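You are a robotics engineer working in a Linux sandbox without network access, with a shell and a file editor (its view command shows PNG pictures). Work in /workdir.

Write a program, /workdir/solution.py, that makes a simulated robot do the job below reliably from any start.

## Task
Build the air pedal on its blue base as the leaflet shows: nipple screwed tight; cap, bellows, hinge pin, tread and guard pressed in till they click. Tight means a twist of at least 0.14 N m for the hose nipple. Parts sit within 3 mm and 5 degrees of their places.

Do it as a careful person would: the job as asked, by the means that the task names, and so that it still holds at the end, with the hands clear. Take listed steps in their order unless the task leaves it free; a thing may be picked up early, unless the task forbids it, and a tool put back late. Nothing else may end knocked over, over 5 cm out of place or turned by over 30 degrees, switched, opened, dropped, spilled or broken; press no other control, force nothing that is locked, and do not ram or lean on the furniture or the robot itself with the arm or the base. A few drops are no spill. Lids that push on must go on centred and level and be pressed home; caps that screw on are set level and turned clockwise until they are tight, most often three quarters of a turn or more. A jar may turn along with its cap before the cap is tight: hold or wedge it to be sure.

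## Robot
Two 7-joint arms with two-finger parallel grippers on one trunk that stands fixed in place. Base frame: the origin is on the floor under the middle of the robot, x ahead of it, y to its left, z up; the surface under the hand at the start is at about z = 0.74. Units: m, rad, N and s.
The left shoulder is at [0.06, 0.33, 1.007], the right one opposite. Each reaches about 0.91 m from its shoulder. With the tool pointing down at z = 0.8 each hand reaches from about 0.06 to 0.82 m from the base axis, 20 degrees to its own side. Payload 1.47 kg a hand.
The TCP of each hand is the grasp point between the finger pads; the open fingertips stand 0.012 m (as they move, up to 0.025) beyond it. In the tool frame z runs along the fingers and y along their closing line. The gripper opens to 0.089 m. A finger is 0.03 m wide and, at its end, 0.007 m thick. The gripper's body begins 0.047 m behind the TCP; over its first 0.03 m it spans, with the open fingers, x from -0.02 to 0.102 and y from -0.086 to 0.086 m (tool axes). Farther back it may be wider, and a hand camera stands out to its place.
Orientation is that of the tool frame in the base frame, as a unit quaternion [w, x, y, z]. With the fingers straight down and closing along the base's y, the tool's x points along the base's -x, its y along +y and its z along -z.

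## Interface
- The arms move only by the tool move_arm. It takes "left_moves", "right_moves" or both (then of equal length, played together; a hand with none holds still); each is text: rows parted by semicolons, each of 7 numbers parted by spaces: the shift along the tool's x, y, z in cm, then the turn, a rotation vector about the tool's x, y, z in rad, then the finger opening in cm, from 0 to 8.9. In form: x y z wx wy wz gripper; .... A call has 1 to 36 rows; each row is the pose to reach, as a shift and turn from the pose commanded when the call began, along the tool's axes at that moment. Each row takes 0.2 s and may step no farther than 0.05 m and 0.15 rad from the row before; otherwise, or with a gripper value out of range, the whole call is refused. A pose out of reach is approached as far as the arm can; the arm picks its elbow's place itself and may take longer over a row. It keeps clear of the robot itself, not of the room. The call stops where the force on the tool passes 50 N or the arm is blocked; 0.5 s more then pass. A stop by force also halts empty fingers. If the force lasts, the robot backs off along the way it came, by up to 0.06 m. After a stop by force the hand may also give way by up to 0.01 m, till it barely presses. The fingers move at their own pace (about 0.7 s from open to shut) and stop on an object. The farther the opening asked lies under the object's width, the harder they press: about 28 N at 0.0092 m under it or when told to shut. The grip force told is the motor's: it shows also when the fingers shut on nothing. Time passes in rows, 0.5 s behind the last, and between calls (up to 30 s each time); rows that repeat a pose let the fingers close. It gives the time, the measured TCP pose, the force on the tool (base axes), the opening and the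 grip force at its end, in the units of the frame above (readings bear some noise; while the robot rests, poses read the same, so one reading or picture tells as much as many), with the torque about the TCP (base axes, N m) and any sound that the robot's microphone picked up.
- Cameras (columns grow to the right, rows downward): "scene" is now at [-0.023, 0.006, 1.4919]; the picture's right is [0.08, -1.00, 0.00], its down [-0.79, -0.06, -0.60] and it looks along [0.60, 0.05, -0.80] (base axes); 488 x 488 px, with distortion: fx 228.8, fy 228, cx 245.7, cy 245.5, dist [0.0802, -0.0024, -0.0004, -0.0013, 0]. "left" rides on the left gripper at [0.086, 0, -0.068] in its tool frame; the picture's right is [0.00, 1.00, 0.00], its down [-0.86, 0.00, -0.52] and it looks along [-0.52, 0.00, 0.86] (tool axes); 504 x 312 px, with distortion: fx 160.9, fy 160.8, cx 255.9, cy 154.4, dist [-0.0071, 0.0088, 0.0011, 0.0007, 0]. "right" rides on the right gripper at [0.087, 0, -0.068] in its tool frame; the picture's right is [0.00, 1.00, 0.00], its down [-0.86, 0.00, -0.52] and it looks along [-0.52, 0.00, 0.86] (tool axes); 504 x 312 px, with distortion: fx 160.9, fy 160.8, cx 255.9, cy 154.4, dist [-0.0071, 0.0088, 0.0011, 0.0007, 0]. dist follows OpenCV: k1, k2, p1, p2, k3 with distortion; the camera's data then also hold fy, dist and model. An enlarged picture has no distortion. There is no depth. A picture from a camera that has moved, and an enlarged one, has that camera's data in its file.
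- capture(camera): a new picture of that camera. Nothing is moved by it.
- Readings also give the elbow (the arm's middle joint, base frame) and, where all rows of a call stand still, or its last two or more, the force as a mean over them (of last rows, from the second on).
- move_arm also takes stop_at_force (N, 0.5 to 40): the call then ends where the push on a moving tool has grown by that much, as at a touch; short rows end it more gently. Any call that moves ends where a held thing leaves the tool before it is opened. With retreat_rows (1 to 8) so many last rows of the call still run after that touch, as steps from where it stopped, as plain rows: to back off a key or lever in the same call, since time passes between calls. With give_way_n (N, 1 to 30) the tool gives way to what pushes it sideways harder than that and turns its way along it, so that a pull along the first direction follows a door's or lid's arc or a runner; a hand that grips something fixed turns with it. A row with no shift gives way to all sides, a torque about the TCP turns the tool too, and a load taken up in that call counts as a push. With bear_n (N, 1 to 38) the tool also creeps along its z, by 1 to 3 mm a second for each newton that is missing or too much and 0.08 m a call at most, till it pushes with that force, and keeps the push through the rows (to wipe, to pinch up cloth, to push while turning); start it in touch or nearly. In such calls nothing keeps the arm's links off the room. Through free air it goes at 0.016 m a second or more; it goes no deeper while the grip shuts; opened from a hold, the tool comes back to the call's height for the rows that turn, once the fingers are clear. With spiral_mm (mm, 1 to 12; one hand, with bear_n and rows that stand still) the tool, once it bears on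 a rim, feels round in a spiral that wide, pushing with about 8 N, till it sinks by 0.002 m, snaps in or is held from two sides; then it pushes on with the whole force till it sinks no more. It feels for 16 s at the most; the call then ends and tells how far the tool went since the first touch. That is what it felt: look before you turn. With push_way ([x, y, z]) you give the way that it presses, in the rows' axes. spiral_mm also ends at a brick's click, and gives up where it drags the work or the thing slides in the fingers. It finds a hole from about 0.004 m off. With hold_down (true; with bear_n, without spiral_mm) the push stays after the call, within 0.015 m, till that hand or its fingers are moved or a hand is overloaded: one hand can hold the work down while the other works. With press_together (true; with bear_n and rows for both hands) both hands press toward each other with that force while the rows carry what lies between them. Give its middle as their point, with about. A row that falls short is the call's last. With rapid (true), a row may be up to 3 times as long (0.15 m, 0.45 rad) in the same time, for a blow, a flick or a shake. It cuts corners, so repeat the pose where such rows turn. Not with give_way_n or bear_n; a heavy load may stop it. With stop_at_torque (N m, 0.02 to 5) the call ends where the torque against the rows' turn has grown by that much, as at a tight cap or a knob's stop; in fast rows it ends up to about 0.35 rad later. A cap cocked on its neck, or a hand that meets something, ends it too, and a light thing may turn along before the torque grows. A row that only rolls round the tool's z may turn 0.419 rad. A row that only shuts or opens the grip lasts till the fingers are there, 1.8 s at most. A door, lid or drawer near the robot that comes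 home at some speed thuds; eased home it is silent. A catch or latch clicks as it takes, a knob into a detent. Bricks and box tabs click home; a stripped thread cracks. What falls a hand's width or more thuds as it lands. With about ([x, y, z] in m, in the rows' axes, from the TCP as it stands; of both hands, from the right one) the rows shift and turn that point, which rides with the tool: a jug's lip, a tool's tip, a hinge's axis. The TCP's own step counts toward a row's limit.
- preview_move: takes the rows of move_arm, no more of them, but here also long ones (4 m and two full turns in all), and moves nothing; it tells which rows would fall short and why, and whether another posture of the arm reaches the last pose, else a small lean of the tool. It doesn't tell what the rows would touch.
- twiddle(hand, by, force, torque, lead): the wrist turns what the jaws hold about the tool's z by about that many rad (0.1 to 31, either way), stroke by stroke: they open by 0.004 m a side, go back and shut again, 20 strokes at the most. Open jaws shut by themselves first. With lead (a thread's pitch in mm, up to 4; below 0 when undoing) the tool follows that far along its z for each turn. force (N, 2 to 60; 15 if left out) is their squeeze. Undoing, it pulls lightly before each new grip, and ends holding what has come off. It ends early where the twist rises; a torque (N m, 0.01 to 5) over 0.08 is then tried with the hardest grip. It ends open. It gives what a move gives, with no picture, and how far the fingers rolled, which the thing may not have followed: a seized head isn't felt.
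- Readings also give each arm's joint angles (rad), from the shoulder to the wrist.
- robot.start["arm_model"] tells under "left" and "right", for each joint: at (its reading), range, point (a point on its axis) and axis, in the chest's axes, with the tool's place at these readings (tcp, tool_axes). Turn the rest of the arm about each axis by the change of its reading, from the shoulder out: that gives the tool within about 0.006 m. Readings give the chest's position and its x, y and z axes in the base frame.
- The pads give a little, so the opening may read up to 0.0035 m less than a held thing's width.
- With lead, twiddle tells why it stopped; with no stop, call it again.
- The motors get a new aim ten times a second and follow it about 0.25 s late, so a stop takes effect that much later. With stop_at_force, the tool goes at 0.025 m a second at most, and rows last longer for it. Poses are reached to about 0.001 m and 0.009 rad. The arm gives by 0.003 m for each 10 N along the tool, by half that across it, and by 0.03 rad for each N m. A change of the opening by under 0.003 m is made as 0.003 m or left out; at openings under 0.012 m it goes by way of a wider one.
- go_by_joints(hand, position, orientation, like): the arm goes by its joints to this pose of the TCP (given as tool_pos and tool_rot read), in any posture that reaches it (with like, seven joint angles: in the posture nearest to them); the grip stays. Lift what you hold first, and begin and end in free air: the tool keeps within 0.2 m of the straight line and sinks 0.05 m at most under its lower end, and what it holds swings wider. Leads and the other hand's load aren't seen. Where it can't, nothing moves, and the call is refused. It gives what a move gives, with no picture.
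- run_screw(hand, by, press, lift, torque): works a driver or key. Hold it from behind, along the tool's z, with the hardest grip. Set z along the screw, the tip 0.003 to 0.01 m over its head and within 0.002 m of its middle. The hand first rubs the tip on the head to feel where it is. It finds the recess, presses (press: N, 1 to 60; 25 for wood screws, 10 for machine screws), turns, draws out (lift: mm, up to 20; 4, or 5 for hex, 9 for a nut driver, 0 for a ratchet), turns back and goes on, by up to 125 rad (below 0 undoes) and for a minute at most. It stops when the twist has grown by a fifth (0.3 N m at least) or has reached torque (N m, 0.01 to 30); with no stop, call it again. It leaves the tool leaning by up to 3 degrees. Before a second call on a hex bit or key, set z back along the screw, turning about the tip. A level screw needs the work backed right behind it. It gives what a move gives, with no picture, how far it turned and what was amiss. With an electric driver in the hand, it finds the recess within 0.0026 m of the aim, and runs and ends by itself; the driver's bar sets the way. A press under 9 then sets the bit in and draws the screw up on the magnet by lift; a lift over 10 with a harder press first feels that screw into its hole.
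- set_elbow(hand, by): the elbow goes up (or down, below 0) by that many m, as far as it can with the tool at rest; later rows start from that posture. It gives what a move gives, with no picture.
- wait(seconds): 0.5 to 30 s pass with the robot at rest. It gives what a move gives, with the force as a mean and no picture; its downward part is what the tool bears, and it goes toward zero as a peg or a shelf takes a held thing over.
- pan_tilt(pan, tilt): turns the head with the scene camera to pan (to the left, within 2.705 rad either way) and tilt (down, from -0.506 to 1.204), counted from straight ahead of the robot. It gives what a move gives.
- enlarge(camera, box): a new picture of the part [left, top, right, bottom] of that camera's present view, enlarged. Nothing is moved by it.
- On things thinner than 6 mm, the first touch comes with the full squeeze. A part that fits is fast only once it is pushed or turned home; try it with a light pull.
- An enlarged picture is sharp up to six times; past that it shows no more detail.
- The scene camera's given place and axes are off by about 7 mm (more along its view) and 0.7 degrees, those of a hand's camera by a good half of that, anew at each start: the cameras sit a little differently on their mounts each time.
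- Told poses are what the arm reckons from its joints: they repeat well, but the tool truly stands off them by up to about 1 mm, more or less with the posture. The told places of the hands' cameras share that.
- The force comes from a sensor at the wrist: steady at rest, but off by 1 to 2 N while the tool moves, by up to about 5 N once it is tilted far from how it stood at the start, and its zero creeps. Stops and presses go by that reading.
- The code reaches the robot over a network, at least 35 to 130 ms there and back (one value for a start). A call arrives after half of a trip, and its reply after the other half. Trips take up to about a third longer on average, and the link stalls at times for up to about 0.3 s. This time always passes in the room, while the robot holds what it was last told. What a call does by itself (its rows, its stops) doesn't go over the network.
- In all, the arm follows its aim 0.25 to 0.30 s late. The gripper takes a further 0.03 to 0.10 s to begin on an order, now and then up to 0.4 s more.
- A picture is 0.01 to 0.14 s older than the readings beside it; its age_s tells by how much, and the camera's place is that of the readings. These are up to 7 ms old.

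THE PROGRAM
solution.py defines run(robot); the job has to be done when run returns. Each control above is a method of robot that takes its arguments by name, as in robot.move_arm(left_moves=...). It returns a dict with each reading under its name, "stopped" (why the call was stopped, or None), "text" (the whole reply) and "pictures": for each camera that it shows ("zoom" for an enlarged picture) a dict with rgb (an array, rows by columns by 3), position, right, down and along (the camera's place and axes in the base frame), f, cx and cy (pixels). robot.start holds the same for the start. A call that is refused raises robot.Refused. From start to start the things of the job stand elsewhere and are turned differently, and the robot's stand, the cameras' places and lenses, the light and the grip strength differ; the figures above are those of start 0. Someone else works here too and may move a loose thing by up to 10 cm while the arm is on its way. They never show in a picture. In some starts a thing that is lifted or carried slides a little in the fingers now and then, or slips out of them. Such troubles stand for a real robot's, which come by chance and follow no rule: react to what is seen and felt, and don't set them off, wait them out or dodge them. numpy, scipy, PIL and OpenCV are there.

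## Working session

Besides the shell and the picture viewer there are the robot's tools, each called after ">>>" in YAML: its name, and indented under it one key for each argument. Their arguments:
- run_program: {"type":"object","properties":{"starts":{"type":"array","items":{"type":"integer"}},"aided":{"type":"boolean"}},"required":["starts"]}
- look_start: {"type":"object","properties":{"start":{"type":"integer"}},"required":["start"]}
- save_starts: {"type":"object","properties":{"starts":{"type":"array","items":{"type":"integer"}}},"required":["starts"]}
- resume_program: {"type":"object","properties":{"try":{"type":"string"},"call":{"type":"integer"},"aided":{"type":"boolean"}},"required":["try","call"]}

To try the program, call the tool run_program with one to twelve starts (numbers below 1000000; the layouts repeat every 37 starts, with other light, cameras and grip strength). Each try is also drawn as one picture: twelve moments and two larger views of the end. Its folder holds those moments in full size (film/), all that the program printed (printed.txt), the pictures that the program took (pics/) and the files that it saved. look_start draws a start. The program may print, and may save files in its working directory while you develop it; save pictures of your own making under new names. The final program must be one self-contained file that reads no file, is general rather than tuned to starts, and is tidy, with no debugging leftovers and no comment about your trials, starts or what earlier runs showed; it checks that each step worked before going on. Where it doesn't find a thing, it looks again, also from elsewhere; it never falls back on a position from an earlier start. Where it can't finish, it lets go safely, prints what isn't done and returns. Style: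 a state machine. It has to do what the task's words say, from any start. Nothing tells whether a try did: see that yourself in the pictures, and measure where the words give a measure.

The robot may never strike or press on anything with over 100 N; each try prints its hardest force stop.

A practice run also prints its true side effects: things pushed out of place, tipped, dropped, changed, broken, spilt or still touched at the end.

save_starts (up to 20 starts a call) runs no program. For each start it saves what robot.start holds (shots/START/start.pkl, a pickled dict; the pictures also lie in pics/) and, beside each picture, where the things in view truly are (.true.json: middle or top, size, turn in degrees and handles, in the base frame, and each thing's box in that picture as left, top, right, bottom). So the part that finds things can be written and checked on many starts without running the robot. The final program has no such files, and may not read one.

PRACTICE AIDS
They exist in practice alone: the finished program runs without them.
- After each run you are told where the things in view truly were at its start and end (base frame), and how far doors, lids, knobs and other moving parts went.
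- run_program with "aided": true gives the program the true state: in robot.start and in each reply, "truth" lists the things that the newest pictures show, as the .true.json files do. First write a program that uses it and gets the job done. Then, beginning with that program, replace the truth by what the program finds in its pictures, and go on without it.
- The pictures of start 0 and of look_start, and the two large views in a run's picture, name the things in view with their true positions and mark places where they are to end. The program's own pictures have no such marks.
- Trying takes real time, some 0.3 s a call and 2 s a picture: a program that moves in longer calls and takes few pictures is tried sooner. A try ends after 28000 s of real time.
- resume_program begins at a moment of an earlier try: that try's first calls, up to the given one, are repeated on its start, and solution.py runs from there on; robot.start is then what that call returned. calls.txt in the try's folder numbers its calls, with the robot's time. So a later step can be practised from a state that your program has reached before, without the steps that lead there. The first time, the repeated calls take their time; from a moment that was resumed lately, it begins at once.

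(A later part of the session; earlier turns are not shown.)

```bash
cd /workdir && cat src/h_job.py
```

```text
# ----------------------------------------------------------------------------
# The job, as a state machine
# ----------------------------------------------------------------------------

State = enum.Enum('State', 'ORIENT SURVEY SEARCH SHOVE TAKE PUT_DOWN SEAT FASTEN CONFIRM RECOVER FINISH GIVE_UP END')

SETBACKS_PER_STEP, STATES_PER_STEP = 12, 90
AWKWARD = 4.0
TIGHT, TIGHT_ENOUGH = 0.23, 0.18
FIRM_PUSH = 36
FEEL = collections.defaultdict(lambda: 4, pin=8, guard=9)
TIP_OPENING = collections.defaultdict(lambda: 0.013, cap=0.0, pin=0.0)
# A part has gone in if it stops within so many mm of where it should hang.
ROOM = {'nipple': 2.5, 'cap': 4, 'bellows': 3.5, 'spring': 5, 'treadle': 5, 'pin': 4, 'tread': 0.8, 'guard': 5}
# Where to try in turn, away from the camera and across its view, and how much more room is then granted (mm).
PROBES = ((0, 0, 0), (0, 0, 0), (1.7, 0, 0), (-1.7, 0, 0), (0, 1.5, 0), (0, -1.5, 0), (3.4, 0, 0), (-3.4, 0, 0),
          (0, 0, 1.5))


class Job:
    """Each state is a method that returns the next state, or raises Setback."""

    def __init__(self, robot):
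        self.robot, self.bench = robot, Bench()
        self.arms = self.left, self.right = Arm(robot, 'left'), Arm(robot, 'right')
        self.eyes = {arm: Camera(robot, arm.side, robot.start['pictures'][arm.side], arm) for arm in self.arms}
        self.survey = None
        self.done = 0
        self.begin_step()

    def begin_step(self):
        self.part, self.arm, self.origin, self.stopover = None, self.left, None, None
        self.visits = collections.Counter()
        self.misses = self.fastenings = 0
        self.fastened = False
        self.clicks = self.left.clicks + self.right.clicks
        self.bench.shunned = []

    def run(self):
        state = State.ORIENT
        while state is not State.END:
            self.visits[state] += 1
            if self.visits[State.RECOVER] > SETBACKS_PER_STEP or sum(self.visits.values()) > STATES_PER_STEP:
                state = State.GIVE_UP
            try:
                state = getattr(self, state.name.lower() + '_state')()
            except Setback as setback:
                print('%s: %s' % (state.name, setback))
                state = State.RECOVER

    # What the step at hand asks for

    @property
    def step(self):
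        return STEPS[self.done]

    @property
    def way(self):
        return rot_z(heading(self.bench.base.pose[:3, 0])) @ self.step.way

    @property
    def rise(self):
        return -self.way * (self.step.clear + (5 if self.step.kind == 'pin' else 35)) * MM

    def seat(self, short=0.0):
        """Where the part goes, or that pose some mm short of it. The tread goes where the treadle's holes are."""
        ground = self.bench.base.pose
        if self.step.kind == 'tread':
            ground = self.bench.all('treadle')[0].pose @ inv(SEAT_OF['treadle'])
        return shifted(ground @ self.step.seat, -self.way * short * MM)

    def short_of_seat(self):
        """How far (mm) the part still has to go."""
        return (like(self.part.kind, self.seat(), self.part.pose) - self.part.pose)[:3, 3] @ self.way / MM

    def clicked(self):
        return self.left.clicks + self.right.clicks > self.clicks

    def loose_parts(self):
        return [thing for thing in self.bench.all(self.step.kind) if not thing.fitted]

    # Small skills

    def bring(self, arm, pose, opening=None):
        """Takes one arm to a pose and lets it come to rest; the other one keeps out of the way."""
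        self.bench.park(self.right if arm is self.left else self.left)
        self.arm = arm
        self.bench.travel(arm, pose)
        arm.play([arm.aim] * 2, opening)

    def look(self, *points, margin=0.02):
        return self.eyes[self.arm].look(np.vstack(points), margin)

    def overlook(self, arm, point, distance=0.2):
        """Brings a hand's camera over a point."""
        side = 1 if arm is self.left else -1
        self.bring(arm, self.bench.outlook(arm, point, side * rad([65, 110, 20, 155]), distance), WIDEST)

    def check_load(self):
        if not self.arm.holding():
            raise Setback('the %s has slipped out' % self.part.kind)

    @contextlib.contextmanager
    def risking(self, *tools):
        """If the block meets a setback other than a slip, later plans avoid these poses of the tool."""
        try:
            yield
        except Setback:
            if not self.arm.load or self.arm.holding():
                self.bench.shunned += tools
            raise

    def let_go(self):
        arm = self.arm
        wide = spread_for(arm.opening)
        arm.load = None
        arm.grip(wide)
        arm.line(backed(arm.aim, HOVER), pace=0.015, dwell=2)

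    def brace(self):
        """Stands the left fingers behind the far lug, one on each side of where the pin comes out."""
        bench, way = self.bench, self.way
        point = carry(bench.base.pose, np.array([HINGE[0], 37, HINGE[1] - 4]) * MM)
        arm, pose = bench.tips_at([self.left], bench.base, point, -way, 0.013)
        arm.grip(0.013)
        bench.travel(arm, shifted(pose, 0.04 * UP + 0.02 * way))
        if not (arm.line(shifted(pose, 0.006 * way), pace=0.005, stop_at_force=6) and arm.line(pose, pace=0.003, dwell=1)):
            raise Setback('something is in the way behind the lug')
        return arm

    def unbrace(self):
        self.left.line(shifted(self.left.pose, 0.012 * self.way), pace=0.01)
        self.bench.park(self.left)

    def press(self):
        """Presses the part along its way with the fingertips till it clicks."""
        bench, part, way = self.bench, self.part, self.way
        braced, opening = part.kind == 'pin', TIP_OPENING[part.kind]
        arms = [self.right] if braced else sorted(self.arms, key=lambda arm: arm is not self.arm)

        def spot():
            return carry(self.seat(self.step.hang + 4), (0, 0, part.shape.corners[:, 2].max()))
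        arm, pose = bench.tips_at(arms, part, spot(), way, opening)
        planned = spot()
        arm.grip(opening)
        self.bring(arm, shifted(pose, 0.025 * UP - 0.01 * way))
        trim_base(self.look(part.corners, margin=0.055), bench)
        if not arm.steer(shifted(pose, spot() - planned), pace=0.005, dwell=1, stop_at_force=6):
            raise Setback('the %s stands higher than it should' % part.kind)
        backstop = self.brace() if braced else None
        start = arm.aim
        arm.push(way, 0.03, FIRM_PUSH, 0.0025, backstop)
        self.relax(arm, backstop)
        arm.line(shifted(start, 0.025 * UP - 0.01 * way), pace=0.015, dwell=2)
        return self.clicked()

    def relax(self, arm, backstop):
        """Ends a push; against a backstop both hands give up their share of it by turns."""
        if backstop:
            arm.line(between(arm.aim, arm.pose, 0.5), pace=0.01)
            backstop.ease()
        arm.ease()
        if backstop:
            self.unbrace()

    def screw(self):
        """Turns the part clockwise, stroke by stroke, till the wrist reads that it is tight."""
        bench, part = self.bench, self.part
        arm, first, sweep = bench.stroke(sorted(self.arms, key=lambda arm: arm is not self.arm), part, self.seat())
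        hold = inv(self.seat()) @ first
        arm.grip(KNURL_OPEN)
        self.bring(arm, backed(first, 0.05))
        trim_base(self.look(part.corners, margin=0.055), bench)
        centre, first = self.seat()[:3, 3], self.seat() @ hold
        shut = KNURL.width * MM - SQUEEZE[part.kind]

        def at(turn):
            return shifted(turned(first, -turn * UP, centre), -0.0003 * turn * UP)

        def regrip():
            turn = -rotvec(arm.aim[:3, :3] @ first[:3, :3].T)[2]
            back = [at(t) for t in np.linspace(turn, 0, int(abs(turn) / 0.4) + 2)]
            arm.play([arm.aim] + back + [first] * 2, [KNURL_OPEN] * (len(back) + 2) + [shut], rapid=True)
            if abs(arm.opening - KNURL.width * MM) > 0.003:
                raise Setback('the fingers have missed the knurl')

        def tighten():
            regrip()
            slack = arm.twist(centre)
            for turn in rad(np.arange(3, 46, 3)):
                arm.play([at(turn)] * 2)
                if arm.twist(centre) - slack > TIGHT:
                    break
            loaded = arm.twist(centre)
            arm.play([arm.aim] * 3, KNURL_OPEN)
            return loaded - arm.twist(centre)

        if not arm.steer(first, pace=0.005, dwell=1, stop_at_force=6):
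            raise Setback('the fingers cannot get round the knurl')
        first, tight = arm.aim, False
        for turns in np.arange(0, 7, sweep / (2 * np.pi)):
            regrip()
            brisk = bool(turns < 2.5 and self.fastenings == 1)
            rows = [at(t) for t in np.linspace(0, sweep, int(sweep / (0.3 if brisk else 0.13)) + 2)[1:]]
            tight = not arm.play(rows, stop_at_torque=0.12, rapid=brisk) and tighten() > TIGHT_ENOUGH
            if tight:
                break
        arm.grip(KNURL_OPEN)
        arm.line(backed(arm.aim, 0.05), pace=0.015, dwell=2)
        return tight

    # The states

    def orient_state(self):
        """Finds the base, and learns from it how each camera sits on its mount."""
        bench = self.bench
        self.survey = None
        for arm in self.arms:
            bench.park(arm)
        self.robot.pan_tilt(pan=(0, 0.15, -0.15)[self.visits[State.RECOVER] % 3], tilt=0.85)
        survey = Survey(Camera(self.robot, 'scene', self.robot.capture(camera='scene')['pictures']['scene']), bench)
        survey.landmarks()
        for arm, side in zip(self.arms, SIDES):
            views = []
            for yaw in (20, 110, 200):
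                self.bring(arm, bench.outlook(arm, bench.base.middle, side * rad([yaw, yaw + 15])))
                views.append(self.look(bench.base.corners))
            self.eyes[arm].mount, fit = calibrate(views, bench.base.pose, 0.55)
            if fit.score < 0.5:
                raise Setback('the views of the base do not agree')
            bench.move_base(fit.pose)
            bench.park(arm)
        survey.camera.mount, fit = calibrate([survey.camera.look(bench.base.corners, 0.04)], bench.base.pose, 1, True)
        if fit.score < 0.5:
            raise Setback('the scene camera does not agree with the hands')
        survey.landmarks()
        self.survey = survey
        self.begin_step()
        return State.SURVEY

    def survey_state(self):
        """Looks over the bench, and decides how to go on."""
        for arm in self.arms:
            self.bench.park(arm)
        if self.done == len(STEPS):
            return State.FINISH
        self.survey.update()
        if self.part and self.part.fitted:
            return State.CONFIRM
        return State.TAKE if self.loose_parts() and self.misses < 2 else State.SEARCH

    def search_state(self):
        """Looks for the part from above with the hands' cameras."""
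        bench, kind = self.bench, self.step.kind
        bench.forget(*self.loose_parts())
        self.misses = 0
        for arm, x, y in itertools.product(self.arms[::-1], (0.74, 0.48), (0.08, 0.28)):
            spot = np.array([x, bench.base.pose[1, 3] + (y if arm is self.left else -y), TABLE])
            with contextlib.suppress(Setback):
                self.overlook(arm, spot, 0.3)
                if find(self.eyes[arm], self.look(spot, margin=0.17), kind, bench):
                    return State.TAKE
        raise Setback('the %s is nowhere in sight' % kind)

    def choose(self):
        """The loose part that is easiest to fit, and the plan for it."""
        placing = [self.right] if self.step.kind == 'pin' else self.arms
        plans = [(thing, self.bench.plan(self.arms, thing, self.seat(self.step.hang), self.rise, placing))
                 for thing in self.loose_parts()]
        return min(plans, key=lambda pair: pair[1].cost)

    def sight_part(self):
        """Measures the loose part with the camera of the hand that hovers over it. Returns the picture."""
        part = self.part
        view = self.look(part.corners, margin=0.025)
        fit = seek(view, part.kind, part.pose, 0.02, self.bench.besides(part))
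        part.glimpse = None
        if fit.score < LIKELY:
            self.misses += 1
            raise Setback('the %s is not where it was' % part.kind)
        part.pose = like(part.kind, fit.pose, part.pose)
        return view

    def shove_state(self):
        """Looks closely at a part that is hard to get at; if it still is, slides it into the open."""
        bench, part = self.bench, self.part
        self.overlook(min(self.arms, key=lambda arm: np.linalg.norm(arm.chain.points[0] - part.middle)), part.middle)
        self.sight_part()
        if self.choose()[1].cost < AWKWARD:
            return State.TAKE
        shove = bench.shove(self.arms, part)
        if not shove:
            raise Setback('no hand can get at the ' + part.kind)
        arm, pose, slide = shove
        arm.grip(0.0)
        self.bring(arm, shifted(pose, LIFT * UP))
        if arm.line(pose, pace=0.004, dwell=1, stop_at_force=5):
            arm.line(shifted(pose, slide + RUN_UP * unit(slide)), pace=0.004, stop_at_force=5)
            arm.line(shifted(arm.aim, -0.002 * unit(slide)))
        arm.line(shifted(arm.aim, LIFT * UP), pace=0.01)
        return State.SURVEY

    def take_state(self):
        """Hovers over the part, measures it twice on the way down, grips and lifts it."""
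        bench = self.bench
        part, plan = self.choose()
        self.part, arm, planned, others = part, plan.arm, part.pose, bench.besides(part)
        if plan.cost > AWKWARD * (1 + self.visits[State.SHOVE] / 2):
            return State.SHOVE
        arm.grip(spread_for(plan.width))
        with self.risking(plan.tool):
            self.bring(arm, backed(plan.tool, HOVER))
        views = [self.sight_part()]
        if apart(part.pose, planned)[1] > 0.6 or not bench.allows(arm, part, part.pose @ plan.hold, plan):
            return State.TAKE
        if not arm.line(backed(part.pose @ plan.hold, 0.03), pace=0.01, dwell=2, stop_at_force=6):
            raise Setback('something is in the way to the ' + part.kind)
        views.append(self.look(part.corners, margin=0.01))
        spread = leeway(part.kind, part.pose)
        if refine(views[1:], part.kind, part.pose, spread, others, 0.002).score < 0.35:
            raise Setback('the %s has been moved' % part.kind)
        part.pose = like(part.kind, refine(views, part.kind, part.pose, spread, others, 0.002).pose, planned)

        tool = part.pose @ plan.hold
        with self.risking(tool, plan.tool):
            arm.steer(backed(tool, 0.026))
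            if not arm.steer(tool, pace=0.003, dwell=1, stop_at_force=5):
                if apart(arm.pose, tool)[0] > 0.004:
                    arm.line(backed(arm.aim, 0.04), pace=0.015)
                    raise Setback('the fingers met something short of the ' + part.kind)
                arm.line(shifted(arm.aim, 0.0015 * UP))
            arm.grip(max(0.0, plan.width - SQUEEZE[part.kind]))
            if not arm.holding() or not -SOFT.get(part.kind, 0.003) < arm.opening - plan.width < 0.003:
                self.let_go()
                raise Setback('the fingers have missed the ' + part.kind)
        self.origin, self.stopover = part.pose, plan.stopover
        arm.take_up(part, plan.hold @ inv(tool) @ arm.pose, plan.width)
        arm.line(shifted(arm.aim, LIFT * UP), pace=0.015, dwell=1)
        self.check_load()
        return State.SEAT if plan.stopover is None else State.PUT_DOWN

    def put_down_state(self):
        """Lays the part down in the open or where it came from, to take it with another hold."""
        bench, arm, part = self.bench, self.arm, self.part
        planned = [] if self.stopover is None else [[self.stopover]]
        choices = (bench.drop_off(arm, places, LIFT * UP) for places in planned + [bench.free_places(part)])
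        place = next((choice for choice in choices if choice is not None), self.origin)
        with self.risking(place @ arm.hold):
            self.bring(arm, shifted(place, LIFT * UP) @ arm.hold)
        self.check_load()
        if arm.line(shifted(place, 0.005 * UP) @ arm.hold, pace=0.005, dwell=1, stop_at_force=5):
            arm.push(-UP, 0.02, 2.5)
        arm.ease()
        self.let_go()
        part.pose, self.stopover = place, None
        return State.TAKE if planned else State.SURVEY

    def align(self):
        """Measures the base and the held part in one picture. Returns the part's pose at the mouth of its seat."""
        bench, part = self.bench, self.part
        self.check_load()
        view = self.look(part.corners, carry(self.seat(), part.shape.corners), margin=0.055)
        fix_load(view, self.arm, bench)
        trim_base(view, bench)
        if part.kind == 'tread':
            treadle = bench.all('treadle')[0]
            fit = refine([view], 'treadle', bench.base.pose @ SEAT_OF['treadle'], HINGED, bench.besides(treadle), 0.003)
            treadle.pose = fit.pose
        return like(part.kind, self.seat(self.step.clear + 5), part.pose)

    def seat_state(self):
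        """Carries the part over its seat, lines it up by eye, and feels it in."""
        bench, arm, part = self.bench, self.arm, self.part
        place = bench.drop_off(arm, [self.seat(self.step.hang)], self.rise)
        if place is None:
            return State.PUT_DOWN
        with self.risking(place @ arm.hold):
            self.bring(arm, shifted(place, self.rise + 0.04 * UP * (part.kind == 'pin')) @ arm.hold)
            mouth = self.align()
            for _ in range(3):
                if not arm.steer(mouth @ arm.hold, pace=0.008, dwell=2, stop_at_force=6):
                    raise Setback('something is in the way of the ' + part.kind)
                mouth = self.align()
                if np.linalg.norm(carry(mouth, part.shape.corners) - part.corners, axis=1).max() < 0.002:
                    break
            self.feel_in(mouth)
        self.let_go()
        part.fitted, self.fastenings = True, 0
        return State.CONFIRM

    def feel_in(self, mouth):
        """Lowers the held part from the mouth of its seat till it bears there, trying to all sides."""
        arm, part, step, way = self.arm, self.part, self.step, self.way
        backstop = self.brace() if part.kind == 'pin' else None
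        across = unit(np.cross(way, part.middle - (arm.pose @ self.eyes[arm].seat)[:3, 3]))
        for a, b, grace in PROBES:
            arm.steer(shifted(mouth, (a * np.cross(across, way) + b * across) * MM) @ arm.hold, dwell=1)
            force = arm.push(way, (step.clear + 13) * MM, FEEL[part.kind], np.clip(step.clear / 8, 1.2, 3) * MM)
            self.check_load()
            above = self.short_of_seat() - step.hang
            entered = self.clicked() or force >= FEEL[part.kind] and -6 < above < ROOM[part.kind] + grace
            if entered:
                break
            arm.ease()
            arm.line(shifted(arm.aim, -way * (step.clear + 5 - self.short_of_seat()) * MM), pace=0.006, dwell=1)
            mouth = self.align()
        if entered and backstop and not self.clicked():
            arm.push(way, 0.02, FIRM_PUSH - FEEL[part.kind], 0.002, backstop)
        self.relax(arm, backstop)
        if not entered:
            raise Setback('the %s does not go in' % part.kind)

    def sits(self):
        """Whether the camera of the hand shows the part on its seat."""
        bench, part = self.bench, self.part
        view = self.look(part.corners, margin=0.05)
        trim_base(view, bench)
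        place = part.pose = like(part.kind, self.seat(0 if self.fastened else self.step.hang), part.pose)
        fit = refine([view], part.kind, place, SEATED, bench.besides(part), 0.003)
        off = np.linalg.norm(carry(fit.pose, part.shape.middle) - part.middle)
        return fit.score > 0.48 and off < 0.003 and apart(like(part.kind, fit.pose, place), place)[1] < rad(6)

    def confirm_state(self):
        """Makes sure that the part sits where it should, and sees whether the step is done."""
        part, step = self.part, self.step
        snapped = step.fasten == 'press' and self.clicked()
        self.fastened = self.fastened or snapped or not step.fasten
        sits = snapped or np.linalg.norm(self.arm.pose[:3, 3] - part.middle) < 0.2 and self.sits()
        if not sits:
            self.overlook(self.arm, part.middle)
            sits = self.sits()
        if not sits or not self.fastened and self.fastenings >= 2:
            part.fitted, self.fastened = False, False
            raise Setback('the %s does not sit in its place' % part.kind)
        if not self.fastened:
            return State.FASTEN
        part.pose = like(part.kind, self.seat(), part.pose)
        print('fitted: the', part.kind)
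        self.done += 1
        self.begin_step()
        return State.SURVEY

    def fasten_state(self):
        self.fastenings += 1
        self.fastened = self.screw() if self.step.fasten == 'screw' else self.press()
        return State.CONFIRM

    def recover_state(self):
        """Takes stock of what the hands hold, and gets them clear."""
        self.stopover = None
        for arm in self.arms:
            arm.play([arm.aim])
            if arm.load and not arm.holding():
                self.bench.forget(arm.load)
                arm.load = self.part = None
            if not arm.load and arm.holding():
                arm.grip(spread_for(arm.opening))
            self.bench.stand_off(arm)
        if self.arm.load:
            return State.PUT_DOWN
        return State.SURVEY if self.survey else State.ORIENT

    def finish_state(self):
        print('The air pedal is built.')
        return State.END

    def give_up_state(self):
        """Lays down what is held, takes the hands away and says what is left to do."""
        for arm in self.arms:
            with contextlib.suppress(Setback):
                if arm.load:
                    self.stopover = None
                    self.put_down_state()
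            with contextlib.suppress(Setback):
                if arm.holding():
                    arm.push(-UP, 0.3, 3, 0.005)
                    arm.load = None
                    arm.grip(spread_for(arm.opening))
                self.bench.park(arm)
        print('Not done:', ', '.join(step.kind for step in STEPS[self.done:]) or 'parking the hands')
        return State.END


def run(robot):
    Job(robot).run()
```

>>> run_program:
  starts: [7]
  aided: true

```text
start 7: the program ran to its end; ended at 780 s after 602 calls; force stops 0; side effects: none; picture: runs/039_start7/film.png
truly, at the start (base frame, m): return spring middle [0.691, -0.166, 0.755], turned 18.0 degrees; return spring middle [0.839, -0.291, 0.755], turned 26.0 degrees; pedal treadle middle [0.701, 0.097, 0.753], turned -26.0 degrees; hose nipple middle [0.56, -0.248, 0.752], turned -16.0 degrees; dust cap middle [0.556, -0.361, 0.747], turned -137.0 degrees; air bellows middle [0.424, 0.163, 0.755], turned -34.0 degrees; hinge pin middle [0.629, -0.267, 0.757], turned -79.0 degrees; ribbed tread middle [0.588, 0.18, 0.758], turned -178.0 degrees; toe guard middle [0.719, 0.246, 0.765], turned -80.0 degrees; pedal parts board middle [0.66, -0.277, 0.75], turned -89.0 degrees; pedal base middle [0.594, -0.05, 0.763], turned -90.0 degrees; tread rest middle [0.55, 0.186, 0.748], turned -62.0 degrees; green motor wire middle [0.576, -0.559, 0.748]; black motor wire middle [0.598, -0.575, 0.75]
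truly, at the end (base frame, m): return spring middle [0.608, -0.061, 0.766], turned -88.0 degrees; pedal treadle middle [0.571, -0.047, 0.772], turned -91.0 degrees; hose nipple middle [0.673, -0.05, 0.772], turned 122.0 degrees; dust cap middle [0.673, -0.05, 0.785], turned -115.0 degrees; air bellows middle [0.565, -0.047, 0.766], turned 74.0 degrees; hinge pin middle [0.52, -0.053, 0.772], turned -179.0 degrees; ribbed tread middle [0.578, -0.047, 0.787], turned -91.0 degrees; toe guard middle [0.62, -0.048, 0.799], turned 89.0 degrees; belt pulley middle [0.403, 0.455, 0.749], turned -90.0 degrees; cooling fan middle [0.405, 0.55, 0.746], turned -90.0 degrees; carbon brush middle [0.47, 0.491, 0.756], turned -95.0 degrees; carbon brush middle [0.47, 0.564, 0.756], turned -85.0 degrees; bearing board middle [0.5, 0.495, 0.75], turned -90.0 degrees; shaft collar middle [0.532, 0.468, 0.756], turned -90.0 degrees; ball bearing middle [0.532, 0.522, 0.759], turned -90.0 degrees; shaft cap middle [0.532, 0.414, 0.756], turned -90.0 degrees
fitted: the nipple
fitted: the cap
fitted: the bellows
fitted: the spring
fitted: the spring
fitted: the treadle
fitted: the pin
fitted: the tread
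fitted: the guard
The air pedal is built.
```

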